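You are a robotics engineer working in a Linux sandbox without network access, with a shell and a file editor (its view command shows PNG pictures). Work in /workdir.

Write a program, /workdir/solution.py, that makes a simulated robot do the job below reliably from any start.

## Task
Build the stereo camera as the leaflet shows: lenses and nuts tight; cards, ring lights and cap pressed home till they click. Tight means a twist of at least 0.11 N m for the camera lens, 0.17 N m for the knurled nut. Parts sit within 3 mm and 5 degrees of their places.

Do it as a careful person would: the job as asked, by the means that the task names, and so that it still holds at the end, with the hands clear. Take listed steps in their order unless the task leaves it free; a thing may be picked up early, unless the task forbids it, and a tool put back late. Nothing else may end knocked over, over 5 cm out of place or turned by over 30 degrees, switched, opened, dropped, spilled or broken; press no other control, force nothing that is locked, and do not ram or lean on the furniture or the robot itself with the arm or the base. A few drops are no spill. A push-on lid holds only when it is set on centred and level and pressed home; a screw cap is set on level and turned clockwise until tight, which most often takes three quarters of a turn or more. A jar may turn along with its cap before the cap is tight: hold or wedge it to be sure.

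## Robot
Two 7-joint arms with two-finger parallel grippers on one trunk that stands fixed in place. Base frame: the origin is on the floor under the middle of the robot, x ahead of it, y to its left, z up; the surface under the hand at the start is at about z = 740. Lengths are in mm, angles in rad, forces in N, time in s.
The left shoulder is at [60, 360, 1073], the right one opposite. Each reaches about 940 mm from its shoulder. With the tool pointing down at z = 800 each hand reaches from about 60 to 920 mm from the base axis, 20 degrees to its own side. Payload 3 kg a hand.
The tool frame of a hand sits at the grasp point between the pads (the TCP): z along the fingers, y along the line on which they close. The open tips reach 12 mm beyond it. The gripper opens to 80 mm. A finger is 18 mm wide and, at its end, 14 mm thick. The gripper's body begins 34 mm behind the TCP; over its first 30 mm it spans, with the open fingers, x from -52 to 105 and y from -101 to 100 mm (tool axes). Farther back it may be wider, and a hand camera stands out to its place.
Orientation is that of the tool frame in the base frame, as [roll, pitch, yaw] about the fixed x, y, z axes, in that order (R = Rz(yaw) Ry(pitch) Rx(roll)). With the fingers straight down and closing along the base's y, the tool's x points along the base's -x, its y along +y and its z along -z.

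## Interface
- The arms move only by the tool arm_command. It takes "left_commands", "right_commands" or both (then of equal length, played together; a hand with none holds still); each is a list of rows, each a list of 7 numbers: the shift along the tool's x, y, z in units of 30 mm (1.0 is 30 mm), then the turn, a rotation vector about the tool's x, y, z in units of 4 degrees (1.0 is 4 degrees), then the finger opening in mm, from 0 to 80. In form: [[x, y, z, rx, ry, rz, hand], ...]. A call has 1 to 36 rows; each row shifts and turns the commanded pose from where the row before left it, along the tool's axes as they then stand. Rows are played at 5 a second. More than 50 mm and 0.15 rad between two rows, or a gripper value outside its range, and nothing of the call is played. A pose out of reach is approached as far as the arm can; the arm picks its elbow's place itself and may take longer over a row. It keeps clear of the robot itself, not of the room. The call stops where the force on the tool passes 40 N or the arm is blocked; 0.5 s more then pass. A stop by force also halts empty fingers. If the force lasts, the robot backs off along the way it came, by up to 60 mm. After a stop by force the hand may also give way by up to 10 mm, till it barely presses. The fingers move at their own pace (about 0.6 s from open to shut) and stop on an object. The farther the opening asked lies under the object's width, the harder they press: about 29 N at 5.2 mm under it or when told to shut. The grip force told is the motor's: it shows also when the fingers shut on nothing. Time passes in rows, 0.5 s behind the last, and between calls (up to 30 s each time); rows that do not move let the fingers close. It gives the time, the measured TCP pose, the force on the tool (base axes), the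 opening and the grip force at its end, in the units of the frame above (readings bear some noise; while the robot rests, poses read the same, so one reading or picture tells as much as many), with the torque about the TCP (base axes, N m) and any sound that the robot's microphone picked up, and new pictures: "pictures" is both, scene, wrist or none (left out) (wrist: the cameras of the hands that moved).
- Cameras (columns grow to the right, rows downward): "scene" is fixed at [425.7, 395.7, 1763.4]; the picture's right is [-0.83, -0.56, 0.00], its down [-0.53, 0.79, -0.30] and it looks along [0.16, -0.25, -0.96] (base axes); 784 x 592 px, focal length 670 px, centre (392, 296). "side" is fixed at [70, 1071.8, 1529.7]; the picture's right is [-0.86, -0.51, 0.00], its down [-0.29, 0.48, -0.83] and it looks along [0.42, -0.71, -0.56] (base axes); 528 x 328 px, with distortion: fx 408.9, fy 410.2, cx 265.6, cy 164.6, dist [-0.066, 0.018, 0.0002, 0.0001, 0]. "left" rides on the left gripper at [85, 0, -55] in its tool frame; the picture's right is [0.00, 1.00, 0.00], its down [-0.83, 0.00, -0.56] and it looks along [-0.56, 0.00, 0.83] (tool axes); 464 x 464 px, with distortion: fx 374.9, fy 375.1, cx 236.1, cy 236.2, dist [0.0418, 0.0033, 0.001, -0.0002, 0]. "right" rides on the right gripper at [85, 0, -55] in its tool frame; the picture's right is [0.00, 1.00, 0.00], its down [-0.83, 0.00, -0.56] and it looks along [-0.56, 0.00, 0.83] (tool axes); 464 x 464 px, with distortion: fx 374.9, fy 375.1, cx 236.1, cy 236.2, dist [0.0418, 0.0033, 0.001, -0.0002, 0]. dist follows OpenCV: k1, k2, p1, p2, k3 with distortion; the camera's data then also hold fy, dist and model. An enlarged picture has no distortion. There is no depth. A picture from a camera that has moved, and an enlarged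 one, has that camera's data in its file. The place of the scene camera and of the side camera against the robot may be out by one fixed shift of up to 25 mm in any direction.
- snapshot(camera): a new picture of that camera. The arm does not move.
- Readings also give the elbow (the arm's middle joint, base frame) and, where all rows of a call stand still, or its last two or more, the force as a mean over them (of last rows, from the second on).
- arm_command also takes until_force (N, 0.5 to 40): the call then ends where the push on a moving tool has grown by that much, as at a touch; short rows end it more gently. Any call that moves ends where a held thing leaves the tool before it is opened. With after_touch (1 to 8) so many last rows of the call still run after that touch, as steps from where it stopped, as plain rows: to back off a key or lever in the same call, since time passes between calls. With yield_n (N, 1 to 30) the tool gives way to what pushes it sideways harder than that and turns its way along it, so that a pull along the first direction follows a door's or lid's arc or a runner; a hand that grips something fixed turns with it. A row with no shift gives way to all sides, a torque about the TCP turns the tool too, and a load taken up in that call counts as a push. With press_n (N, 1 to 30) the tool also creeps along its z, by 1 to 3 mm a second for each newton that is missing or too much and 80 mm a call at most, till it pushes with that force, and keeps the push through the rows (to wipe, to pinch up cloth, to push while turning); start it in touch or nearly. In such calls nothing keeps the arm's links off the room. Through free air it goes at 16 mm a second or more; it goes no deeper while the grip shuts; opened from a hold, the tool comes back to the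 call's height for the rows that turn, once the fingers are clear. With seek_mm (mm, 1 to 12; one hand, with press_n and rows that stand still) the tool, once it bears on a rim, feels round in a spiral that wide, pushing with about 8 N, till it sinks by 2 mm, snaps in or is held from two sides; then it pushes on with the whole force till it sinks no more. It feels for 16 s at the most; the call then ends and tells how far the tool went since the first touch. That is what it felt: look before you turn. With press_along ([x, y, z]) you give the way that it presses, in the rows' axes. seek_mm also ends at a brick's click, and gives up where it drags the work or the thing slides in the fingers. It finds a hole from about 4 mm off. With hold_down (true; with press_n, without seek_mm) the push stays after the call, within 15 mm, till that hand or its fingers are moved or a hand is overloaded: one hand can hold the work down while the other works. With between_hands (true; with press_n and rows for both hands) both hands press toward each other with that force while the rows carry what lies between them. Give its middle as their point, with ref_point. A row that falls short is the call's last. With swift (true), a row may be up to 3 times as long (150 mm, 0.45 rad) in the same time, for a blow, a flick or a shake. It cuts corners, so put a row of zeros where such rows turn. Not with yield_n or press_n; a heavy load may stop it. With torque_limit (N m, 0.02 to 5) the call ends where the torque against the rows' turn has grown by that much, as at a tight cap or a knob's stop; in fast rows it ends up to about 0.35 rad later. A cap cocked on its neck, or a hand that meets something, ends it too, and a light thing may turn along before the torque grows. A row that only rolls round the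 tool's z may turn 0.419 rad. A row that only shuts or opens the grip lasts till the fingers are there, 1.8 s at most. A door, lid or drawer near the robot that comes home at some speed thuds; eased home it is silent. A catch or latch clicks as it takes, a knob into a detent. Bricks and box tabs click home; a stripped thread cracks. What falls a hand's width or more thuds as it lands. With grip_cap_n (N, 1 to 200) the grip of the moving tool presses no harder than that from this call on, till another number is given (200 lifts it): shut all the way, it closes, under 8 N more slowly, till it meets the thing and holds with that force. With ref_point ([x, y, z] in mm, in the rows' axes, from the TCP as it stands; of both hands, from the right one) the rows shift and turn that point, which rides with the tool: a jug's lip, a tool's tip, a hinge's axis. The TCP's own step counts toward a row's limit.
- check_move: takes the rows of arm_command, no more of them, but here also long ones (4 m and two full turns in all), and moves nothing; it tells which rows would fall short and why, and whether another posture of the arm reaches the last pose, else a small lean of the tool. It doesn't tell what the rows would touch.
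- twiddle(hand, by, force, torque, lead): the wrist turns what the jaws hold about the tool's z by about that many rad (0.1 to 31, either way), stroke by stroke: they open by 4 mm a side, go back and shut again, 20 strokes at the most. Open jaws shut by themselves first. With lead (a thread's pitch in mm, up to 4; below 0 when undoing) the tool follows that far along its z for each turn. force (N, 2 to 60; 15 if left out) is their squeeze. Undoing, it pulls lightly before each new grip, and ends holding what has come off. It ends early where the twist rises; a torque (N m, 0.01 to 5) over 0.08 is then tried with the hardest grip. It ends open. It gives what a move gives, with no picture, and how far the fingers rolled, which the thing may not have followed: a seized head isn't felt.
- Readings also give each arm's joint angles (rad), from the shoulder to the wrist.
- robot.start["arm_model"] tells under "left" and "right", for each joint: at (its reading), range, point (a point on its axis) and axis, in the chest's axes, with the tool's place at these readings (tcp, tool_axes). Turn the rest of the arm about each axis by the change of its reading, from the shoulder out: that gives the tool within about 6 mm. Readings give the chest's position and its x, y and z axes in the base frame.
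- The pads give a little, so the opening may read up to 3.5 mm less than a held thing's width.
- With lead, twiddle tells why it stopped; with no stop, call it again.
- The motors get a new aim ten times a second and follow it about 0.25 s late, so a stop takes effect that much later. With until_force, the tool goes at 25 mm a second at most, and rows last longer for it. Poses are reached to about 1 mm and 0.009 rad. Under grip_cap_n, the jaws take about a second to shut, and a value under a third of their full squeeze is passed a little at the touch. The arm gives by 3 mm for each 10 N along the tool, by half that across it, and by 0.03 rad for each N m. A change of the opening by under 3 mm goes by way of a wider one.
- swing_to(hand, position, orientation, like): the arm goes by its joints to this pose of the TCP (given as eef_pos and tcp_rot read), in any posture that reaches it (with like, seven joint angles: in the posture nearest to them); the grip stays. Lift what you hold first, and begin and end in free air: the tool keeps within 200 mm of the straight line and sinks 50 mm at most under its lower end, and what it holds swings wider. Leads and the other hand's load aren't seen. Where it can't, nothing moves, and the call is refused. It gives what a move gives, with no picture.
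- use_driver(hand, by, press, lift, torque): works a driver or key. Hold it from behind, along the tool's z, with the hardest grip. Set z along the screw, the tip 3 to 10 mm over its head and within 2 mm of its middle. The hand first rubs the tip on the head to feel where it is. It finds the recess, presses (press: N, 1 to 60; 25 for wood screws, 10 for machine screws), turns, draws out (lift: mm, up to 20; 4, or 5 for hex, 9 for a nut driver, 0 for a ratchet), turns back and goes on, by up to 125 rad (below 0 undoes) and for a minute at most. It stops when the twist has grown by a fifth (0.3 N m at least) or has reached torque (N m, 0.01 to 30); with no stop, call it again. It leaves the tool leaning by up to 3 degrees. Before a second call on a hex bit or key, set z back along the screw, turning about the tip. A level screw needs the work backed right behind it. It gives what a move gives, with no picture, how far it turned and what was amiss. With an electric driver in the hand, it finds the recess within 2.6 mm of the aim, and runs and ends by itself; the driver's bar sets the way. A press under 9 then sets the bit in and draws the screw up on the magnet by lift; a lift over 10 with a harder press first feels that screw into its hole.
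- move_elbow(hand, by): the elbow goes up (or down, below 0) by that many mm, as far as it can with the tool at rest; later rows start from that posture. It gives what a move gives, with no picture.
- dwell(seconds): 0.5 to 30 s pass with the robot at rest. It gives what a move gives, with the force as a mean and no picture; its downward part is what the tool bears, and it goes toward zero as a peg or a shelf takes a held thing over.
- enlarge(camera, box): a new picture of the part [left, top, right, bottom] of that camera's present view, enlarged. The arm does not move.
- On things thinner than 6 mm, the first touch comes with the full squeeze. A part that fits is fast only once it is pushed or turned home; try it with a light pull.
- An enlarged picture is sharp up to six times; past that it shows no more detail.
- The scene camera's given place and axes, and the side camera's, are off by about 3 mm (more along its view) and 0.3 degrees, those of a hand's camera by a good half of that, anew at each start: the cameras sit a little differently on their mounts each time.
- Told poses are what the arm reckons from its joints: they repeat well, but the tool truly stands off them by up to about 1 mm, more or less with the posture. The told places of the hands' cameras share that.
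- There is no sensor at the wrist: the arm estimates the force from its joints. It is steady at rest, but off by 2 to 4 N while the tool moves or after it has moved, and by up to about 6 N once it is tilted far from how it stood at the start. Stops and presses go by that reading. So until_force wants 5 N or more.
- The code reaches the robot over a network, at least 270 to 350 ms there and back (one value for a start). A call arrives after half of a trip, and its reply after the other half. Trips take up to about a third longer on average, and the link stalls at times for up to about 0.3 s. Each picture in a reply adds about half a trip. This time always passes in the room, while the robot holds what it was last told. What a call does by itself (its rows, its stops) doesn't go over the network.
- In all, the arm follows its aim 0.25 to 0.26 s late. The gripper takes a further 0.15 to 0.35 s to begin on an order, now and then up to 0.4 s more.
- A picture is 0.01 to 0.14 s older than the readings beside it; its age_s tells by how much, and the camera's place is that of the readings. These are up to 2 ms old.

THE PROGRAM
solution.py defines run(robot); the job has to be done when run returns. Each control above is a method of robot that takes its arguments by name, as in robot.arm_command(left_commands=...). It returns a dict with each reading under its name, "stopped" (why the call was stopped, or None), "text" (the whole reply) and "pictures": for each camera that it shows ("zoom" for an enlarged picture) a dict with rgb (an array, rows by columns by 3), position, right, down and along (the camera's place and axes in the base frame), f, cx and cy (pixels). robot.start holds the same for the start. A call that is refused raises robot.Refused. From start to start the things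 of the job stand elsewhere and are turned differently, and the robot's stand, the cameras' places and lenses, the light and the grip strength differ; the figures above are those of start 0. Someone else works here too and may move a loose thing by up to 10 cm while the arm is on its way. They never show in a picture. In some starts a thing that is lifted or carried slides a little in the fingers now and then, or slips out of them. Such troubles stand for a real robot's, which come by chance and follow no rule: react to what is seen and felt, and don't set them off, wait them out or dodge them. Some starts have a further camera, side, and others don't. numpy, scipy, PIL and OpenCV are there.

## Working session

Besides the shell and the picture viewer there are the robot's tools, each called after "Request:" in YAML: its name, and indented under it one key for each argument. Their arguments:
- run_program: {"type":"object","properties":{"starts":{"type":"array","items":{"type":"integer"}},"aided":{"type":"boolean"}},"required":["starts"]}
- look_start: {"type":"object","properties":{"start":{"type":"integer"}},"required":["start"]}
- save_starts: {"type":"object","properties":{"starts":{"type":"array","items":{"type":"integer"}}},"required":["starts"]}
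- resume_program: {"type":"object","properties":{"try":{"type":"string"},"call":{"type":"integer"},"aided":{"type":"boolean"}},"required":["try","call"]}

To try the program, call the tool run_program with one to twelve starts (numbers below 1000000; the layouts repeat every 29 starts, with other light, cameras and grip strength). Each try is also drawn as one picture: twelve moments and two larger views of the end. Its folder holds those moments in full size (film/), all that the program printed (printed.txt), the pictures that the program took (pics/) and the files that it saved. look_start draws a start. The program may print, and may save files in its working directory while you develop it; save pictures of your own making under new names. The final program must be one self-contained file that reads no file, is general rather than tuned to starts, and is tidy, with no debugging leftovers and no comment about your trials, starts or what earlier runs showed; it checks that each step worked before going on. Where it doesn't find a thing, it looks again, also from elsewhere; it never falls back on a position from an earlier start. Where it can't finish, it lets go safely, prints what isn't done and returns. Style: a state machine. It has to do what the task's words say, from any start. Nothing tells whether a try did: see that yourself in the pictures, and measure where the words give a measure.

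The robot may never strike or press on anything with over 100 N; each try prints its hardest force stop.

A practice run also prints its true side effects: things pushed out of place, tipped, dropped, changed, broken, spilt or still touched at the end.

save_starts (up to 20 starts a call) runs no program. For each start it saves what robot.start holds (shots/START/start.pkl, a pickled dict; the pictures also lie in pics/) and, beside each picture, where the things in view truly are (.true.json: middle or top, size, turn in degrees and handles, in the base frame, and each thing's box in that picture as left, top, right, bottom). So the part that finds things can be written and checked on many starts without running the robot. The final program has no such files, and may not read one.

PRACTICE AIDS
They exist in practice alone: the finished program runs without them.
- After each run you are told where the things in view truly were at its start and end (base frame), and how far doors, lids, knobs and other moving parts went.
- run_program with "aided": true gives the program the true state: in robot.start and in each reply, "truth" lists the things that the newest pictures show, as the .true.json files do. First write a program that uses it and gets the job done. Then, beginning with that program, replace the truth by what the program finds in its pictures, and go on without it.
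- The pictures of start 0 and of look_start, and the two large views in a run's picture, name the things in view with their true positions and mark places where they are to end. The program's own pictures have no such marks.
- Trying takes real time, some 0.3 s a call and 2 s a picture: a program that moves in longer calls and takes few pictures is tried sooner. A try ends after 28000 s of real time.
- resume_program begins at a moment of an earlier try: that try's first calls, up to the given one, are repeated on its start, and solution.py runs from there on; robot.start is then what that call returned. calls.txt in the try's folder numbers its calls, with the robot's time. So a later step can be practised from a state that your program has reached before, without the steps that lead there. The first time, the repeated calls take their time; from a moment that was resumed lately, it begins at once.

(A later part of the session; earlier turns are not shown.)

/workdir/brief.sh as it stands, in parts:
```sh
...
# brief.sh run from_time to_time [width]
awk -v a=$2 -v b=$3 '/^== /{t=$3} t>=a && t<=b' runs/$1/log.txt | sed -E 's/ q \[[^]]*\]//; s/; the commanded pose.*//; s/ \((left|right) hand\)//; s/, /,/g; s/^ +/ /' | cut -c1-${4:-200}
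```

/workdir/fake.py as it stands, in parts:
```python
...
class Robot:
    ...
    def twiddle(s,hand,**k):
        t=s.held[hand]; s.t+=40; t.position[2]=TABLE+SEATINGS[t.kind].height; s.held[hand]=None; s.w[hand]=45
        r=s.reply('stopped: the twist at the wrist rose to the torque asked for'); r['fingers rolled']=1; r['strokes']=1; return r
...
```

```bash
cd /workdir && sed -i "s/t=s.held\[hand\]; s.t+=40/t=min((o for o in s.things if o.kind=='lens'),key=lambda o:np.linalg.norm(o.position-s.p[hand])); s.t+=40/" fake.py && export OMP_NUM_THREADS=1 && time python fake.py 2 drop:3,move:filter 2>&1 | tail -8 | cut -c1-200; grep -E "^(!!|end)" /tmp/fk2/log.txt | cut -c1-300 | head
```

```text
Setback: the projector has left the fingers
Setback: the filter is not where it was thought to be
seated 15 t 911.3000000000403
!! carry Setback the projector has left the fingers 
!! approach Setback the filter is not where it was thought to be 
end 911.3 15
real	2m19.912s
user	2m15.588s
sys	0m1.062s
```

Request:
run_program:
  starts: [5,7,10,14,16,17,18,19,8,9,13,15]
  aided: true

```text
start 5: the program ran to its end; ended at 1141 s after 406 calls; force stops 0; side effects: none; picture: runs/024_start5/film.png
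truly, at the start (base frame, mm): camera base middle [640.0, 46.0, 752.0], turned 82.0 degrees; camera cube middle [778.0, 406.0, 759.0], turned 46.0 degrees; camera cube middle [915.0, 325.0, 759.0], turned -58.0 degrees; pattern projector middle [682.0, 251.0, 771.0], turned -87.0 degrees; camera hood middle [841.0, 36.0, 782.0], turned -97.0 degrees; lens filter middle [616.0, -188.0, 747.0], turned 40.0 degrees; lens filter middle [738.0, 3.0, 747.0], turned 10.0 degrees; image card middle [825.0, 260.0, 769.0], turned -90.0 degrees; power card middle [825.0, 320.0, 769.0], turned -90.0 degrees; camera lens middle [800.0, -221.0, 755.0], turned -117.0 degrees; camera lens middle [586.0, -406.0, 755.0], turned -70.0 degrees; knurled nut middle [877.0, 420.0, 748.0], turned -68.0 degrees; ring light middle [735.0, -242.0, 749.0], turned -3.0 degrees; knurled nut middle [679.0, 369.0, 748.0], turned -94.0 degrees; ring light middle [781.0, -326.0, 749.0], turned -88.0 degrees; projector cap middle [856.0, -396.0, 747.0], turned 87.0 degrees
truly, at the end (base frame, mm): camera base middle [638.0, 44.0, 752.0], turned 81.0 degrees; camera cube middle [626.0, -30.0, 771.0], turned -9.0 degrees; camera cube middle [650.0, 118.0, 771.0], turned -9.0 degrees; pattern projector middle [638.0, 44.0, 783.0], turned -99.0 degrees; camera hood middle [638.0, 43.0, 794.0], turned -99.0 degrees; lens filter middle [625.0, -32.0, 837.0], turned 65.0 degrees; lens filter middle [649.0, 116.0, 837.0], turned 122.0 degrees; image card middle [631.0, 6.0, 776.0], turned -100.0 degrees; power card middle [644.0, 81.0, 776.0], turned -100.0 degrees; camera lens middle [626.0, -30.0, 801.0], turned -55.0 degrees; camera lens middle [650.0, 118.0, 801.0], turned 6.0 degrees; knurled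 nut middle [660.0, 182.0, 765.0], turned -134.0 degrees; ring light middle [649.0, 117.0, 839.0], turned 18.0 degrees; knurled nut middle [615.0, -95.0, 765.0], turned 68.0 degrees; ring light middle [626.0, -31.0, 839.0], turned -46.0 degrees; projector cap middle [638.0, 43.0, 838.0], turned 154.0 degrees
Setback: the ring light has left the fingers

start 7: the program ran to its end; ended at 1264 s after 484 calls; force stops 0; side effects: none; picture: runs/024_start7/film.png
truly, at the start (base frame, mm): camera base middle [660.0, 54.0, 752.0], turned -89.0 degrees; camera cube middle [604.0, 290.0, 759.0], turned -105.0 degrees; camera cube middle [571.0, 488.0, 759.0], turned 50.0 degrees; pattern projector middle [715.0, 515.0, 771.0], turned 26.0 degrees; camera hood middle [778.0, 35.0, 782.0], turned 90.0 degrees; lens filter middle [552.0, -128.0, 747.0], turned -41.0 degrees; lens filter middle [573.0, -437.0, 747.0], turned -26.0 degrees; image card middle [775.0, 260.0, 769.0], turned -90.0 degrees; power card middle [775.0, 320.0, 769.0], turned -90.0 degrees; camera lens middle [775.0, -258.0, 755.0], turned 79.0 degrees; camera lens middle [886.0, -179.0, 755.0], turned -160.0 degrees; knurled nut middle [888.0, 264.0, 748.0], turned 127.0 degrees; ring light middle [903.0, -278.0, 749.0], turned -75.0 degrees; knurled nut middle [665.0, 373.0, 748.0], turned -158.0 degrees; ring light middle [641.0, -314.0, 749.0], turned 106.0 degrees; projector cap middle [818.0, -194.0, 747.0], turned -99.0 degrees
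truly, at the end (base frame, mm): camera base middle [657.0, 51.0, 752.0], turned -89.0 degrees; camera cube middle [658.0, -24.0, 771.0], turned -180.0 degrees; camera cube middle [656.0, 127.0, 771.0], turned 1.0 degrees; pattern projector middle [657.0, 51.0, 783.0], turned -89.0 degrees; camera hood middle [658.0, 52.0, 794.0], turned 91.0 degrees; lens filter middle [657.0, 127.0, 837.0], turned -12.0 degrees; lens filter middle [659.0, -23.0, 837.0], turned 20.0 degrees; image card middle [657.0, 89.0, 776.0], turned -90.0 degrees; power card middle [658.0, 13.0, 776.0], turned -89.0 degrees; camera lens middle [656.0, 127.0, 801.0], turned 151.0 degrees; camera lens middle [658.0, -24.0, 801.0], turned -70.0 degrees; knurled nut middle [659.0, -89.0, 765.0], turned 138.0 degrees; ring light middle [659.0, -23.0, 839.0], turned -44.0 degrees; knurled nut middle [656.0, 191.0, 765.0], turned 141.0 degrees; ring light middle [657.0, 127.0, 839.0], turned 152.0 degrees; projector cap middle [658.0, 52.0, 838.0], turned -143.0 degrees
Setback: the fingers did not get hold of the lens
Setback: the lens has left the fingers
Setback: the lens is not where it was thought to be
Setback: the lens has left the fingers

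start 10: the program ran to its end; ended at 959 s after 321 calls; force stops 0; side effects: none; picture: runs/024_start10/film.png
truly, at the start (base frame, mm): camera base middle [589.0, 37.0, 752.0], turned -89.0 degrees; camera cube middle [578.0, 299.0, 759.0], turned -24.0 degrees; camera cube middle [454.0, 84.0, 759.0], turned 129.0 degrees; pattern projector middle [746.0, 287.0, 771.0], turned 178.0 degrees; camera hood middle [691.0, 72.0, 782.0], turned -87.0 degrees; lens filter middle [775.0, -12.0, 747.0], turned 100.0 degrees; lens filter middle [508.0, -6.0, 747.0], turned 142.0 degrees; image card middle [675.0, 310.0, 769.0], turned -90.0 degrees; power card middle [675.0, 370.0, 769.0], turned -90.0 degrees; camera lens middle [679.0, -324.0, 755.0], turned 136.0 degrees; camera lens middle [606.0, -253.0, 755.0], turned -80.0 degrees; knurled nut middle [493.0, 374.0, 748.0], turned 179.0 degrees; ring light middle [730.0, -150.0, 749.0], turned 12.0 degrees; knurled nut middle [651.0, 456.0, 748.0], turned -41.0 degrees; ring light middle [440.0, -120.0, 749.0], turned 150.0 degrees; projector cap middle [426.0, -27.0, 747.0], turned -173.0 degrees
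truly, at the end (base frame, mm): camera base middle [590.0, 36.0, 752.0], turned -89.0 degrees; camera cube middle [591.0, -38.0, 771.0], turned -89.0 degrees; camera cube middle [589.0, 112.0, 771.0], turned 90.0 degrees; pattern projector middle [590.0, 37.0, 783.0], turned 91.0 degrees; camera hood middle [591.0, 37.0, 794.0], turned -89.0 degrees; lens filter middle [590.0, 112.0, 837.0], turned 146.0 degrees; lens filter middle [591.0, -38.0, 837.0], turned -160.0 degrees; image card middle [590.0, 74.0, 776.0], turned -89.0 degrees; power card middle [590.0, -2.0, 776.0], turned -89.0 degrees; camera lens middle [589.0, 112.0, 801.0], turned -139.0 degrees; camera lens middle [591.0, -38.0, 801.0], turned -25.0 degrees; knurled nut middle [591.0, -104.0, 765.0], turned -149.0 degrees; ring light middle [591.0, -38.0, 839.0], turned 27.0 degrees; knurled nut middle [589.0, 176.0, 765.0], turned -94.0 degrees; ring light middle [590.0, 112.0, 839.0], turned 166.0 degrees; projector cap middle [591.0, 37.0, 838.0], turned 173.0 degrees

start 14: the program ran to its end; ended at 1019 s after 348 calls; force stops 0; side effects: none; picture: runs/024_start14/film.png
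truly, at the start (base frame, mm): camera base middle [583.0, 170.0, 752.0], turned 93.0 degrees; camera cube middle [519.0, 419.0, 759.0], turned 84.0 degrees; camera cube middle [692.0, 305.0, 759.0], turned 39.0 degrees; pattern projector middle [797.0, 540.0, 771.0], turned 107.0 degrees; camera hood middle [776.0, 114.0, 782.0], turned -88.0 degrees; lens filter middle [843.0, -302.0, 747.0], turned -88.0 degrees; lens filter middle [762.0, -258.0, 747.0], turned 18.0 degrees; image card middle [775.0, 360.0, 769.0], turned -90.0 degrees; power card middle [775.0, 420.0, 769.0], turned -90.0 degrees; camera lens middle [650.0, -196.0, 755.0], turned 18.0 degrees; camera lens middle [673.0, -53.0, 755.0], turned -68.0 degrees; knurled nut middle [690.0, 365.0, 748.0], turned -13.0 degrees; ring light middle [891.0, 130.0, 749.0], turned 156.0 degrees; knurled nut middle [860.0, 220.0, 748.0], turned -76.0 degrees; ring light middle [748.0, -187.0, 749.0], turned -96.0 degrees; projector cap middle [620.0, -137.0, 747.0], turned -126.0 degrees
truly, at the end (base frame, mm): camera base middle [584.0, 167.0, 752.0], turned 93.0 degrees; camera cube middle [580.0, 242.0, 771.0], turned 3.0 degrees; camera cube middle [589.0, 92.0, 771.0], turned 3.0 degrees; pattern projector middle [584.0, 167.0, 783.0], turned 93.0 degrees; camera hood middle [585.0, 167.0, 794.0], turned -87.0 degrees; lens filter middle [580.0, 241.0, 837.0], turned -40.0 degrees; lens filter middle [590.0, 92.0, 837.0], turned 36.0 degrees; image card middle [586.0, 130.0, 776.0], turned -87.0 degrees; power card middle [582.0, 205.0, 776.0], turned -87.0 degrees; camera lens middle [589.0, 92.0, 801.0], turned 77.0 degrees; camera lens middle [580.0, 242.0, 801.0], turned 8.0 degrees; knurled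 nut middle [592.0, 28.0, 765.0], turned 2.0 degrees; ring light middle [580.0, 242.0, 839.0], turned -98.0 degrees; knurled nut middle [576.0, 307.0, 765.0], turned -120.0 degrees; ring light middle [589.0, 92.0, 839.0], turned -78.0 degrees; projector cap middle [585.0, 167.0, 838.0], turned -93.0 degrees
Setback: the lens does not go in

start 16: the program ran to its end; ended at 1014 s after 350 calls; force stops 0; side effects: none; picture: runs/024_start16/film.png
truly, at the start (base frame, mm): camera base middle [713.0, 119.0, 752.0], turned -83.0 degrees; camera cube middle [681.0, 381.0, 759.0], turned 28.0 degrees; camera cube middle [738.0, 480.0, 759.0], turned 33.0 degrees; pattern projector middle [624.0, 414.0, 771.0], turned 30.0 degrees; camera hood middle [915.0, 142.0, 782.0], turned 108.0 degrees; lens filter middle [586.0, 134.0, 747.0], turned 6.0 degrees; lens filter middle [648.0, -101.0, 747.0], turned -22.0 degrees; image card middle [825.0, 410.0, 769.0], turned -90.0 degrees; power card middle [825.0, 470.0, 769.0], turned -90.0 degrees; camera lens middle [873.0, -59.0, 755.0], turned -52.0 degrees; camera lens middle [615.0, -203.0, 755.0], turned 47.0 degrees; knurled nut middle [617.0, 268.0, 748.0], turned 50.0 degrees; ring light middle [572.0, 8.0, 749.0], turned 150.0 degrees; knurled nut middle [662.0, 518.0, 748.0], turned -86.0 degrees; ring light middle [643.0, -336.0, 749.0], turned 76.0 degrees; projector cap middle [695.0, -200.0, 747.0], turned -49.0 degrees
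truly, at the end (base frame, mm): camera base middle [717.0, 120.0, 752.0], turned -86.0 degrees; camera cube middle [711.0, 194.0, 771.0], turned 4.0 degrees; camera cube middle [723.0, 45.0, 771.0], turned 4.0 degrees; pattern projector middle [717.0, 119.0, 783.0], turned -85.0 degrees; camera hood middle [717.0, 120.0, 794.0], turned 95.0 degrees; lens filter middle [722.0, 45.0, 837.0], turned -32.0 degrees; lens filter middle [710.0, 195.0, 837.0], turned 16.0 degrees; image card middle [714.0, 157.0, 776.0], turned -86.0 degrees; power card middle [720.0, 82.0, 776.0], turned -86.0 degrees; camera lens middle [723.0, 45.0, 801.0], turned 30.0 degrees; camera lens middle [711.0, 194.0, 801.0], turned 121.0 degrees; knurled nut middle [728.0, -20.0, 765.0], turned 133.0 degrees; ring light middle [710.0, 195.0, 839.0], turned 169.0 degrees; knurled nut middle [706.0, 259.0, 765.0], turned -178.0 degrees; ring light middle [723.0, 46.0, 839.0], turned 110.0 degrees; projector cap middle [717.0, 120.0, 838.0], turned -30.0 degrees

start 17: the program ran to its end; ended at 637 s after 243 calls; force stops 0; side effects: none; picture: runs/024_start17/film.png
truly, at the start (base frame, mm): camera base middle [606.0, 1.0, 752.0], turned -95.0 degrees; camera cube middle [559.0, 297.0, 759.0], turned 48.0 degrees; camera cube middle [582.0, 236.0, 759.0], turned -160.0 degrees; pattern projector middle [565.0, 360.0, 771.0], turned 126.0 degrees; camera hood middle [733.0, -84.0, 782.0], turned -82.0 degrees; lens filter middle [537.0, -355.0, 747.0], turned -18.0 degrees; lens filter middle [845.0, -134.0, 747.0], turned 87.0 degrees; image card middle [725.0, 260.0, 769.0], turned -90.0 degrees; power card middle [725.0, 320.0, 769.0], turned -90.0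 degrees; camera lens middle [481.0, 15.0, 755.0], turned -170.0 degrees; camera lens middle [499.0, -426.0, 755.0], turned -156.0 degrees; knurled nut middle [611.0, 423.0, 748.0], turned 15.0 degrees; ring light middle [455.0, -102.0, 749.0], turned -143.0 degrees; knurled nut middle [830.0, 145.0, 748.0], turned -66.0 degrees; ring light middle [807.0, -327.0, 749.0], turned 61.0 degrees; projector cap middle [607.0, -361.0, 747.0], turned -38.0 degrees
truly, at the end (base frame, mm): camera base middle [608.0, -1.0, 752.0], turned -95.0 degrees; camera cube middle [601.0, -76.0, 771.0], turned -4.0 degrees; camera cube middle [615.0, 73.0, 771.0], turned 174.0 degrees; pattern projector middle [608.0, -2.0, 783.0], turned 86.0 degrees; camera hood middle [723.0, -91.0, 767.0], turned -109.0 degrees; lens filter middle [537.0, -355.0, 747.0], turned -18.0 degrees; lens filter middle [845.0, -134.0, 747.0], turned 87.0 degrees; image card middle [611.0, 36.0, 776.0], turned -95.0 degrees; power card middle [604.0, -39.0, 776.0], turned -95.0 degrees; camera lens middle [601.0, -76.0, 801.0], turned -164.0 degrees; camera lens middle [615.0, 73.0, 801.0], turned -62.0 degrees; knurled nut middle [611.0, 423.0, 748.0], turned 15.0 degrees; ring light middle [455.0, -102.0, 749.0], turned -143.0 degrees; knurled nut middle [830.0, 145.0, 748.0], turned -66.0 degrees; ring light middle [807.0, -327.0, 749.0], turned 61.0 degrees; projector cap middle [607.0, -361.0, 747.0], turned -38.0 degrees
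Setback: the hood has left the fingers
Setback: there is no way to fetch a hood
Setback: there is no way to fetch a hood
Setback: there is no way to fetch a hood
Setback: there is no way to fetch a hood
Not done: hood
Not done: nut
Not done: nut
Not done: filter
Not done: filter
Not done: ring light
Not done: ring light
Not done: cap

start 18: the program ran to its end; ended at 1150 s after 450 calls; force stops 0; side effects: none; picture: runs/024_start18/film.png
truly, at the start (base frame, mm): camera base middle [613.0, -29.0, 752.0], turned -95.0 degrees; camera cube middle [607.0, 249.0, 759.0], turned -26.0 degrees; camera cube middle [835.0, 184.0, 759.0], turned 31.0 degrees; pattern projector middle [830.0, 328.0, 771.0], turned -153.0 degrees; camera hood middle [711.0, 42.0, 782.0], turned -91.0 degrees; lens filter middle [507.0, -236.0, 747.0], turned 113.0 degrees; lens filter middle [819.0, 56.0, 747.0], turned 57.0 degrees; image card middle [725.0, 310.0, 769.0], turned -90.0 degrees; power card middle [725.0, 370.0, 769.0], turned -90.0 degrees; camera lens middle [613.0, -267.0, 755.0], turned -102.0 degrees; camera lens middle [497.0, -83.0, 755.0], turned 99.0 degrees; knurled nut middle [614.0, 169.0, 748.0], turned 106.0 degrees; ring light middle [811.0, -117.0, 749.0], turned 79.0 degrees; knurled nut middle [621.0, 325.0, 748.0], turned 31.0 degrees; ring light middle [741.0, -291.0, 749.0], turned 123.0 degrees; projector cap middle [800.0, -29.0, 747.0], turned 0.0 degrees
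truly, at the end (base frame, mm): camera base middle [614.0, -29.0, 752.0], turned -97.0 degrees; camera cube middle [605.0, -103.0, 771.0], turned -97.0 degrees; camera cube middle [622.0, 46.0, 771.0], turned -7.0 degrees; pattern projector middle [614.0, -29.0, 783.0], turned 83.0 degrees; camera hood middle [615.0, -28.0, 794.0], turned -97.0 degrees; lens filter middle [624.0, 47.0, 837.0], turned 136.0 degrees; lens filter middle [606.0, -103.0, 837.0], turned 8.0 degrees; image card middle [618.0, 9.0, 776.0], turned -97.0 degrees; power card middle [609.0, -67.0, 776.0], turned -96.0 degrees; camera lens middle [622.0, 46.0, 801.0], turned -37.0 degrees; camera lens middle [605.0, -103.0, 801.0], turned 150.0 degrees; knurled nut middle [630.0, 110.0, 765.0], turned 91.0 degrees; ring light middle [606.0, -103.0, 839.0], turned 117.0 degrees; knurled nut middle [597.0, -168.0, 765.0], turned -4.0 degrees; ring light middle [623.0, 46.0, 839.0], turned 155.0 degrees; projector cap middle [615.0, -28.0, 838.0], turned 39.0 degrees
Setback: the nut has left the fingers
Setback: the fingers did not get hold of the nut
Setback: the nut is not where it was thought to be
Setback: the ring light has left the fingers

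start 19: the program ran to its end; ended at 1038 s after 365 calls; force stops 0; side effects: none; picture: runs/024_start19/film.png
truly, at the start (base frame, mm): camera base middle [624.0, 138.0, 752.0], turned 91.0 degrees; camera cube middle [514.0, 9.0, 759.0], turned -67.0 degrees; camera cube middle [534.0, 326.0, 759.0], turned 139.0 degrees; pattern projector middle [480.0, 384.0, 771.0], turned -136.0 degrees; camera hood middle [764.0, 178.0, 782.0], turned -103.0 degrees; lens filter middle [691.0, -69.0, 747.0], turned 177.0 degrees; lens filter middle [736.0, -239.0, 747.0], turned -5.0 degrees; image card middle [725.0, 360.0, 769.0], turned -90.0 degrees; power card middle [725.0, 420.0, 769.0], turned -90.0 degrees; camera lens middle [832.0, -117.0, 755.0], turned 83.0 degrees; camera lens middle [645.0, -182.0, 755.0], turned -21.0 degrees; knurled nut middle [581.0, 488.0, 748.0], turned -143.0 degrees; ring light middle [806.0, -29.0, 749.0], turned 71.0 degrees; knurled nut middle [483.0, 174.0, 748.0], turned 119.0 degrees; ring light middle [491.0, -153.0, 749.0], turned 12.0 degrees; projector cap middle [568.0, -117.0, 747.0], turned 33.0 degrees
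truly, at the end (base frame, mm): camera base middle [622.0, 138.0, 752.0], turned 89.0 degrees; camera cube middle [623.0, 213.0, 771.0], turned 89.0 degrees; camera cube middle [621.0, 63.0, 771.0], turned 179.0 degrees; pattern projector middle [622.0, 138.0, 783.0], turned 89.0 degrees; camera hood middle [623.0, 137.0, 794.0], turned -91.0 degrees; lens filter middle [623.0, 212.0, 837.0], turned -155.0 degrees; lens filter middle [622.0, 62.0, 837.0], turned 9.0 degrees; image card middle [621.0, 100.0, 776.0], turned -91.0 degrees; power card middle [622.0, 176.0, 776.0], turned -91.0 degrees; camera lens middle [623.0, 213.0, 801.0], turned -148.0 degrees; camera lens middle [621.0, 63.0, 801.0], turned 38.0 degrees; knurled nut middle [624.0, 278.0, 765.0], turned 176.0 degrees; ring light middle [624.0, 212.0, 839.0], turned 99.0 degrees; knurled nut middle [619.0, -2.0, 765.0], turned 154.0 degrees; ring light middle [621.0, 62.0, 839.0], turned 27.0 degrees; projector cap middle [623.0, 137.0, 838.0], turned 47.0 degrees
Setback: the cube is not where it was thought to be

start 8: the program ran to its end; ended at 1176 s after 411 calls; force stops 0; side effects: none; picture: runs/024_start8/film.png
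truly, at the start (base frame, mm): camera base middle [614.0, -142.0, 752.0], turned -94.0 degrees; camera cube middle [624.0, 348.0, 759.0], turned -110.0 degrees; camera cube middle [520.0, 47.0, 759.0], turned -130.0 degrees; pattern projector middle [538.0, 282.0, 771.0], turned 38.0 degrees; camera hood middle [771.0, 80.0, 782.0], turned 78.0 degrees; lens filter middle [510.0, -438.0, 747.0], turned 97.0 degrees; lens filter middle [552.0, -381.0, 747.0], turned -16.0 degrees; image card middle [725.0, 260.0, 769.0], turned -90.0 degrees; power card middle [725.0, 320.0, 769.0], turned -90.0 degrees; camera lens middle [782.0, -344.0, 755.0], turned -113.0 degrees; camera lens middle [745.0, -226.0, 755.0], turned 177.0 degrees; knurled nut middle [522.0, 170.0, 748.0], turned 152.0 degrees; ring light middle [507.0, -53.0, 749.0], turned 25.0 degrees; knurled nut middle [735.0, 405.0, 748.0], turned 177.0 degrees; ring light middle [808.0, -280.0, 749.0], turned 178.0 degrees; projector cap middle [699.0, -347.0, 747.0], turned -3.0 degrees
truly, at the end (base frame, mm): camera base middle [633.0, -143.0, 752.0], turned -100.0 degrees; camera cube middle [646.0, -70.0, 771.0], turned 170.0 degrees; camera cube middle [621.0, -218.0, 771.0], turned -99.0 degrees; pattern projector middle [633.0, -144.0, 783.0], turned 81.0 degrees; camera hood middle [634.0, -142.0, 794.0], turned 80.0 degrees; lens filter middle [622.0, -216.0, 837.0], turned 136.0 degrees; lens filter middle [647.0, -68.0, 837.0], turned 5.0 degrees; image card middle [638.0, -106.0, 777.0], turned -99.0 degrees; power card middle [627.0, -181.0, 776.0], turned -100.0 degrees; camera lens middle [646.0, -70.0, 801.0], turned -49.0 degrees; camera lens middle [621.0, -218.0, 801.0], turned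 -105.0 degrees; knurled nut middle [610.0, -281.0, 765.0], turned 172.0 degrees; ring light middle [621.0, -216.0, 839.0], turned 99.0 degrees; knurled nut middle [656.0, -5.0, 765.0], turned 95.0 degrees; ring light middle [647.0, -68.0, 839.0], turned -150.0 degrees; projector cap middle [634.0, -142.0, 838.0], turned 2.0 degrees
Setback: the green card does not go in
Setback: the green card does not go in
Setback: the ring light has left the fingers

start 9: the program ran to its end; ended at 1215 s after 459 calls; force stops 0; side effects: none; picture: runs/024_start9/film.png
truly, at the start (base frame, mm): camera base middle [727.0, 103.0, 752.0], turned -89.0 degrees; camera cube middle [509.0, 408.0, 759.0], turned 62.0 degrees; camera cube middle [635.0, 236.0, 759.0], turned 81.0 degrees; pattern projector middle [568.0, 277.0, 771.0], turned 129.0 degrees; camera hood middle [870.0, 221.0, 782.0], turned -95.0 degrees; lens filter middle [755.0, -116.0, 747.0], turned 58.0 degrees; lens filter middle [665.0, -158.0, 747.0], turned -170.0 degrees; image card middle [775.0, 410.0, 769.0], turned -90.0 degrees; power card middle [775.0, 470.0, 769.0], turned -90.0 degrees; camera lens middle [548.0, -296.0, 755.0], turned 178.0 degrees; camera lens middle [806.0, 12.0, 755.0], turned 153.0 degrees; knurled nut middle [523.0, 500.0, 748.0], turned 107.0 degrees; ring light middle [563.0, 49.0, 749.0], turned -155.0 degrees; knurled nut middle [714.0, 326.0, 748.0], turned -62.0 degrees; ring light middle [591.0, -121.0, 749.0], turned -137.0 degrees; projector cap middle [686.0, -280.0, 747.0], turned -56.0 degrees
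truly, at the end (base frame, mm): camera base middle [729.0, 105.0, 752.0], turned -90.0 degrees; camera cube middle [729.0, 180.0, 771.0], turned 0.0 degrees; camera cube middle [729.0, 30.0, 771.0], turned 90.0 degrees; pattern projector middle [729.0, 105.0, 783.0], turned 90.0 degrees; camera hood middle [730.0, 106.0, 794.0], turned -90.0 degrees; lens filter middle [730.0, 31.0, 837.0], turned 73.0 degrees; lens filter middle [730.0, 182.0, 837.0], turned -172.0 degrees; image card middle [729.0, 143.0, 776.0], turned -90.0 degrees; power card middle [729.0, 67.0, 776.0], turned 90.0 degrees; camera lens middle [729.0, 180.0, 801.0], turned -110.0 degrees; camera lens middle [729.0, 30.0, 801.0], turned -60.0 degrees; knurled nut middle [729.0, -35.0, 765.0], turned 88.0 degrees; ring light middle [730.0, 181.0, 839.0], turned -140.0 degrees; knurled nut middle [729.0, 245.0, 765.0], turned -129.0 degrees; ring light middle [730.0, 31.0, 839.0], turned 161.0 degrees; projector cap middle [730.0, 106.0, 838.0], turned -26.0 degrees
Setback: the blue card has left the fingers
Setback: the ring light has left the fingers

start 13: the program ran to its end; ended at 1012 s after 354 calls; force stops 0; side effects: none; picture: runs/024_start13/film.png
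truly, at the start (base frame, mm): camera base middle [588.0, 37.0, 752.0], turned -73.0 degrees; camera cube middle [533.0, 345.0, 759.0], turned -87.0 degrees; camera cube middle [819.0, 274.0, 759.0], turned -100.0 degrees; pattern projector middle [714.0, 124.0, 771.0], turned -157.0 degrees; camera hood middle [776.0, 54.0, 782.0], turned -90.0 degrees; lens filter middle [726.0, -139.0, 747.0], turned 22.0 degrees; lens filter middle [556.0, -443.0, 747.0], turned 48.0 degrees; image card middle [725.0, 310.0, 769.0], turned -90.0 degrees; power card middle [725.0, 370.0, 769.0], turned -90.0 degrees; camera lens middle [468.0, 58.0, 755.0], turned 142.0 degrees; camera lens middle [600.0, -178.0, 755.0], turned 15.0 degrees; knurled nut middle [643.0, 283.0, 748.0], turned -122.0 degrees; ring light middle [543.0, -297.0, 749.0], turned -143.0 degrees; knurled nut middle [574.0, 242.0, 748.0], turned 130.0 degrees; ring light middle [715.0, -352.0, 749.0], turned -94.0 degrees; projector cap middle [786.0, -146.0, 747.0], turned 147.0 degrees
truly, at the end (base frame, mm): camera base middle [588.0, 38.0, 752.0], turned -75.0 degrees; camera cube middle [568.0, 109.0, 771.0], turned -75.0 degrees; camera cube middle [608.0, -35.0, 771.0], turned -165.0 degrees; pattern projector middle [588.0, 37.0, 783.0], turned 105.0 degrees; camera hood middle [588.0, 38.0, 794.0], turned -75.0 degrees; lens filter middle [608.0, -34.0, 837.0], turned -7.0 degrees; lens filter middle [569.0, 111.0, 837.0], turned 108.0 degrees; image card middle [578.0, 74.0, 776.0], turned 106.0 degrees; power card middle [598.0, 1.0, 776.0], turned 106.0 degrees; camera lens middle [608.0, -35.0, 801.0], turned -146.0 degrees; camera lens middle [568.0, 109.0, 801.0], turned 90.0 degrees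; knurled nut middle [551.0, 173.0, 765.0], turned -147.0 degrees; ring light middle [608.0, -34.0, 839.0], turned -118.0 degrees; knurled nut middle [625.0, -97.0, 765.0], turned -85.0 degrees; ring light middle [569.0, 111.0, 839.0], turned -49.0 degrees; projector cap middle [588.0, 38.0, 838.0], turned 102.0 degrees
Setback: the filter has left the fingers

start 15: the program ran to its end; ended at 1031 s after 368 calls; force stops 0; side effects: none; picture: runs/024_start15/film.png
truly, at the start (base frame, mm): camera base middle [685.0, 78.0, 752.0], turned 92.0 degrees; camera cube middle [845.0, 264.0, 759.0], turned -154.0 degrees; camera cube middle [606.0, 180.0, 759.0], turned 22.0 degrees; pattern projector middle [652.0, 351.0, 771.0], turned 61.0 degrees; camera hood middle [867.0, -53.0, 782.0], turned 91.0 degrees; lens filter middle [678.0, -312.0, 747.0], turned -87.0 degrees; lens filter middle [750.0, -248.0, 747.0], turned 61.0 degrees; image card middle [775.0, 260.0, 769.0], turned -90.0 degrees; power card middle [775.0, 320.0, 769.0], turned -90.0 degrees; camera lens middle [550.0, 30.0, 755.0], turned 160.0 degrees; camera lens middle [621.0, -269.0, 755.0], turned 93.0 degrees; knurled nut middle [722.0, 418.0, 748.0], turned 136.0 degrees; ring light middle [627.0, -452.0, 749.0], turned 102.0 degrees; knurled nut middle [528.0, 95.0, 748.0], turned 125.0 degrees; ring light middle [779.0, -105.0, 749.0], turned -10.0 degrees; projector cap middle [667.0, -168.0, 747.0], turned 155.0 degrees
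truly, at the end (base frame, mm): camera base middle [685.0, 78.0, 752.0], turned 90.0 degrees; camera cube middle [686.0, 153.0, 771.0], turned 90.0 degrees; camera cube middle [685.0, 3.0, 771.0], turned 0.0 degrees; pattern projector middle [685.0, 78.0, 783.0], turned 90.0 degrees; camera hood middle [685.0, 78.0, 794.0], turned 90.0 degrees; lens filter middle [684.0, 3.0, 837.0], turned -57.0 degrees; lens filter middle [686.0, 153.0, 837.0], turned 61.0 degrees; image card middle [685.0, 40.0, 776.0], turned -90.0 degrees; power card middle [685.0, 116.0, 776.0], turned -90.0 degrees; camera lens middle [686.0, 153.0, 801.0], turned -156.0 degrees; camera lens middle [685.0, 3.0, 801.0], turned 88.0 degrees; knurled nut middle [686.0, 218.0, 765.0], turned 67.0 degrees; ring light middle [685.0, 3.0, 839.0], turned 147.0 degrees; knurled nut middle [684.0, -62.0, 765.0], turned 176.0 degrees; ring light middle [686.0, 153.0, 839.0], turned -55.0 degrees; projector cap middle [685.0, 78.0, 838.0], turned -160.0 degrees
Setback: the lens has left the fingers
```

```bash
cd /workdir; cp -r src src_024; for s in 5 7 8 9 10 13 14 15 16 18 19; do echo -n "$s: "; awk '/^== tighten/{printf " | "} /torqu.: 0.17/{ if (match($0,/stopped in row [0-9]+/)) printf "S%s ", substr($0,RSTART+15,RLENGTH-15); else printf "- "; w=$0} END{match(w,/ w [0-9.]+ [0-9.]+/); print substr(w,RSTART,RLENGTH)}' runs/024_start$s/log.txt; done; n=$(grep -n "^== carry" runs/024_start8/log.txt | head -1 | cut -d: -f1); sed -n "$((n-6)),\$p" runs/024_start8/log.txt | grep -v "^==" | head -56 | sed -E 's/ q \[[^]]*\]//; s/; the commanded pose.*//; s/ \((left|right) hand\)//; s/, /,/g; s/^ +/ /' | cut -c1-190
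```

```text
5:  | - - S5 S6  | - - S2 S2  w 23.7 29.6
7:  | - - S2 S3  | S3 S3  w 24.1 27.0
8:  | - - S9 S7  | - S2 S3  w 24.1 27.1
9:  | - S9 S2  | - S15 S2  w 23.7 33.8
10:  | - S3 S2  | - S12 S2  w 24.0 24.9
13:  | - - S8 S8  | - S8 S3  w 23.5 30.9
14:  | - S12 S2  | S10 - - S2 S2  w 23.8 24.7
15:  | - S14 S2  | - S4 S2  w 24.2 30.1
16:  | - S2 - S3 S3  | - S14 S13  w 23.4 27.9
18:  | - S5 S3  | - S13 - S2 S2  w 23.9 27.4
19:  | - S7 S13  | - S3 S3  w 23.5 27.7
 look 12 [723.8,259.2,845.8,-0.93,-10.2,-0.2]
 fit approach green card 1 score 1.00 n 116 moved [2.51,-0.27,0.0] [0.0,0.0,0.57] at [725.7,259.35,745.0] 89.7 truth [725.0,260.0,769.0] yaw -90.0 tilt 0 foot 745.0
 . 31 54.1 l 3  [726.7,258.8,812.6] F [-0.1,1.1,0.5] Tz 0.12 w 23.2 0.1 
 . 32 56.2 l 6 {'until': 10} [726.1,259.2,785.7] F [1.3,1.0,0.9] Tz -0.04 w 23.2 0.2 
 . 33 57.9 l 2 {'grip_': 200} [726.1,259.2,785.8] F [1.6,0.5,0.3] Tz -0.09 w 9.9 9.9 
 . 34 62.7 l 19  [617.3,-106.0,873.2] F [1.1,0.5,-0.5] Tz -0.14 w 9.9 10.1 
 look 13 [617.3,-106.0,873.2,-4.66,-10.31,-0.26]
 fit best_fit green card 1 score 1.00 n 61 moved [0.39,-0.33,0.16] [-0.0,-0.01,0.03] at [617.9,-106.54,832.56] 85.4 truth [616.0,-105.0,857.0] yaw -95.0 tilt 0 foot 833.0
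 fit best_fit green card 1 score 0.98 n 61 moved [0.75,-0.36,0.15] [-0.02,-0.27,0.04] at [618.26,-106.56,832.55] 85.4 truth [616.0,-105.0,857.0] yaw -95.0 tilt 0 foot 833.0
 fit best_fit green card 1 score 1.00 n 61 moved [0.95,-0.38,5.97] [-0.06,-0.81,0.04] at [618.45,-106.58,832.37] 85.4 truth [616.0,-105.0,857.0] yaw -95.0 tilt 0 foot 833.0
 fit best_fit green card 1 score 0.98 n 59 moved [2.94,-0.55,5.1] [-0.21,-2.74,0.05] at [620.45,-106.75,831.5] 85.4 truth [616.0,-105.0,857.0] yaw -95.0 tilt 0 foot 833.0
 fit best_fit green card 1 score 0.49 n 76 moved [-0.15,-0.34,-1.17] [0.02,0.24,0.06] at [617.35,-106.55,816.23] 85.4 truth [616.0,-105.0,857.0] yaw -95.0 tilt 0 foot 833.0
 fit best_fit green card 1 score 0.47 n 78 moved [-1.59,-0.21,-0.68] [-0.05,-0.62,0.05] at [615.92,-106.41,816.72] 85.4 truth [616.0,-105.0,857.0] yaw -95.0 tilt 0 foot 833.0
 fit best_fit green card 1 score 0.48 n 86 moved [0.18,-0.39,2.48] [0.03,0.34,0.06] at [617.68,-106.59,810.88] 85.4 truth [616.0,-105.0,857.0] yaw -95.0 tilt 0 foot 833.0
 fit best_fit green card 1 score 0.48 n 86 moved [0.88,-0.45,1.46] [0.07,0.91,0.06] at [618.39,-106.65,809.86] 85.4 truth [616.0,-105.0,857.0] yaw -95.0 tilt 0 foot 833.0
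 fit best_fit base 1 score 0.85 n 506 moved [0.14,-0.14,0.0] [0.0,0.0,-0.05] at [614.62,-142.99,740.0] -94.6 truth [614.0,-142.0,752.0] yaw -94.0 tilt 0 foot 740.0
 fit best_fit base 1 score 0.85 n 506 moved [0.14,-0.14,0.0] [0.0,0.0,-0.05] at [614.62,-142.99,740.0] -94.6 truth [614.0,-142.0,752.0] yaw -94.0 tilt 0 foot 740.0
 fit locate_assembly base 1 score 0.86 n 506 moved [-0.05,0.0,0.08] [0.0,0.0,-0.01] at [614.57,-142.99,740.08] -94.6 truth [614.0,-142.0,752.0] yaw -94.0 tilt 0 foot 740.0
 . 36 65.3 l 3  [616.9,-106.0,827.7] F [0.4,0.1,0.3] Tz 0.01 w 9.9 9.8 
 . 37 66.7 l 1  [616.8,-105.5,827.0] F [0.5,1.0,1.2] Tz 0.07 w 9.7 26.8 
 . 38 68.4 l 4 {'until': 9} [617.4,-105.4,808.2] F [-0.4,1.0,0.4] Tz 0.08 w 9.7 26.8 
 . 39 70.7 l 12 {'until': 6} [616.7,-105.2,801.9] F [1.1,0.8,2.3] Tz -0.04 w 9.7 27.3 ["stopped in row 7: force
 . 40 72.5 l 8 {'until': 12} [616.7,-105.3,801.9] F [0.3,0.3,1.6] Tz -0.06 w 9.7 27.4 ["stopped in row 5: force
 . 41 90.0 l 3 {'press': 9,'seek_': 3} [619.7,-105.9,801.8] F [-1.4,4.4,7.7] Tz -0.26 w 9.7 27.7 ['the left tool went since the first touch: [2.8,-0.5,-0.2]']
!! set_down Setback the green card does not go in 
 . 42 92.5 l 8  [616.4,-105.7,868.8] F [-0.3,0.2,0.3] Tz -0.19 w 9.7 27.1 
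 . 43 93.8 l 2  [616.4,-105.6,871.3] F [0.6,0.6,0.7] Tz -0.15 w 9.7 26.6 
 look 14 [616.4,-105.6,871.3,-5.09,-10.08,-0.09]
 fit best_fit green card 1 score 0.56 n 59 moved [-0.19,-0.41,-0.13] [0.0,0.01,0.08] at [616.66,-106.41,830.53] 85.0 truth [616.0,-105.0,851.0] yaw -95.0 tilt 18 foot 822.0
 fit best_fit green card 1 score 0.66 n 56 moved [-1.57,-0.29,-0.43] [0.02,0.27,0.07] at [615.28,-106.3,830.22] 85.0 truth [616.0,-105.0,851.0] yaw -95.0 tilt 18 foot 822.0
 fit best_fit green card 1 score 0.67 n 58 moved [0.79,-0.5,3.69] [-0.14,-1.8,0.07] at [617.63,-106.51,828.34] 85.0 truth [616.0,-105.0,851.0] yaw -95.0 tilt 18 foot 822.0
 fit best_fit green card 1 score 0.78 n 58 moved [2.83,-0.68,3.35] [-0.45,-5.61,0.07] at [619.67,-106.68,828.0] 85.0 truth [616.0,-105.0,851.0] yaw -95.0 tilt 18 foot 822.0
 fit best_fit green card 1 score 0.54 n 72 moved [0.17,-0.47,0.57] [-0.01,-0.13,0.07] at [617.01,-106.47,816.22] 85.0 truth [616.0,-105.0,851.0] yaw -95.0 tilt 18 foot 822.0
 fit best_fit green card 1 score 0.55 n 72 moved [0.96,-0.53,0.07] [-0.06,-0.73,0.07] at [617.8,-106.54,815.72] 85.0 truth [616.0,-105.0,851.0] yaw -95.0 tilt 18 foot 822.0
 fit best_fit green card 1 score 0.34 n 88 moved [-0.13,-0.42,0.96] [0.04,0.47,0.07] at [616.71,-106.43,807.62] 85.0 truth [616.0,-105.0,851.0] yaw -95.0 tilt 18 foot 822.0
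 fit best_fit green card 1 score 0.45 n 78 moved [5.56,-0.92,2.89] [-0.02,-0.22,0.08] at [622.41,-106.93,809.55] 85.0 truth [616.0,-105.0,851.0] yaw -95.0 tilt 18 foot 822.0
 fit best_fit base 1 score 0.79 n 515 moved [7.61,-1.68,0.0] [0.0,0.0,-1.29] at [622.18,-144.67,740.0] -95.9 truth [621.0,-144.0,752.0] yaw -96.0 tilt 0 foot 740.0
 fit best_fit base 1 score 0.80 n 515 moved [7.59,-1.68,0.0] [0.0,0.0,-1.33] at [622.17,-144.67,740.0] -95.9 truth [621.0,-144.0,752.0] yaw -96.0 tilt 0 foot 740.0
 fit locate_assembly base 1 score 0.80 n 515 moved [-0.19,0.04,0.28] [0.0,0.0,-0.05] at [621.99,-144.63,740.28] -95.9 truth [621.0,-144.0,752.0] yaw -96.0 tilt 0 foot 740.0
 . 45 96.6 l 3  [626.4,-107.0,827.9] F [-0.5,0.4,0.1] Tz -0.06 w 9.7 26.7 
 . 46 97.7 l 1  [626.5,-107.1,826.7] F [0.4,0.6,0.4] Tz -0.04 w 9.7 26.9 
 . 47 99.3 l 4 {'until': 9} [626.6,-106.9,808.7] F [-0.2,-0.1,0.8] Tz -0.28 w 9.7 26.8 
 . 48 101.7 l 12 {'until': 6} [626.9,-106.8,802.0] F [0.0,2.4,1.7] Tz -0.27 w 9.7 27.4 ["stopped in row 7: force
 . 49 103.7 l 8 {'until': 12} [627.1,-106.9,802.0] F [-0.9,1.5,2.2] Tz -0.26 w 9.7 26.8 ["stopped in row 5: force
 . 50 121.1 l 3 {'press': 9,'seek_': 3} [626.6,-105.9,801.4] F [-3.3,-2.6,10.3] Tz -0.12 w 9.7 27.0 ['the left tool went since the first touch: [-0.4,0.8,-0.4]']
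!! set_down Setback the green card does not go in 
 . 51 123.6 l 8  [619.4,-103.3,867.2] F [0.3,0.3,0.5] Tz 0.0 w 9.7 27.6 
 . 52 124.9 l 2  [617.9,-104.2,873.0] F [1.0,0.8,-0.1] Tz -0.09 w 9.7 26.6 
 look 15 [617.9,-104.2,873.0,-4.31,-9.57,0.49]
 fit best_fit green card 1 score 0.70 n 56 moved [-0.23,-0.16,-0.1] [-0.0,-0.0,0.03] at [616.22,-104.63,831.83] 85.8 truth [616.0,-104.0,853.0] yaw -94.0 tilt 15 foot 825.0
 fit best_fit green card 1 score 0.78 n 56 moved [-0.76,-0.11,-0.13] [-0.04,-0.45,0.03] at [615.69,-104.59,831.8] 85.8 truth [616.0,-104.0,853.0] yaw -94.0 tilt 15 foot 825.0
 fit best_fit green card 1 score 0.72 n 58 moved [0.99,-0.25,4.43] [-0.14,-1.83,0.03] at [617.44,-104.72,830.36] 85.8 truth [616.0,-104.0,853.0] yaw -94.0 tilt 15 foot 825.0
 fit best_fit green card 1 score 0.85 n 60 moved [4.08,-0.49,3.8] [-0.53,-6.65,0.02] at [620.53,-104.97,829.73] 85.9 truth [616.0,-104.0,853.0] yaw -94.0 tilt 15 foot 825.0
 fit best_fit green card 1 score 0.49 n 70 moved [0.57,-0.15,3.09] [0.01,0.14,0.02] at [617.02,-104.62,820.02] 85.8 truth [616.0,-104.0,853.0] yaw -94.0 tilt 15 foot 825.0
 fit best_fit green card 1 score 0.60 n 70 moved [3.7,-0.4,1.46] [-0.07,-0.93,0.02] at [620.14,-104.87,818.38] 85.8 truth [616.0,-104.0,853.0] yaw -94.0 tilt 15 foot 825.0
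 fit best_fit green card 1 score 0.35 n 91 moved [-0.16,0.04,0.08] [0.03,0.38,-0.0] at [616.29,-104.44,808.01] 85.8 truth [616.0,-104.0,853.0] yaw -94.0 tilt 15 foot 825.0
```

```bash
cd /workdir && ls && wc -l src/*.py
```

```text
__pycache__
brief.sh
build.sh
collect1.py
crop.py
dev.py
drops.py
ed.py
exp2.py
exp3.py
exp_common.py
exp_drop.py
exp_head.py
exp_nut.py
exp_slip.py
fake.py
leaf.py
lib0.py
lib1.py
meas.py
mont.py
pics
rat.py
rect.py
runs
sd.py
sd2.py
short.sh
shots
slides.py
slips.py
solution.py
src
src_017
src_019
src_024
start0
t1.py
t10.py
t11.py
t12.py
t2.py
t3.py
t4.py
t5.py
t6.py
t7.py
t8.py
t9.py
tab.py
v
viewdata.py
viewsurvey.py
why.sh
   267 src/a_shapes.py
   248 src/b_vision.py
   197 src/c_survey.py
   203 src/c_tumbled.py
   220 src/d_arm.py
   528 src/e_plan.py
   579 src/f_build.py
    77 src/z_debug.py
  2319 total
```

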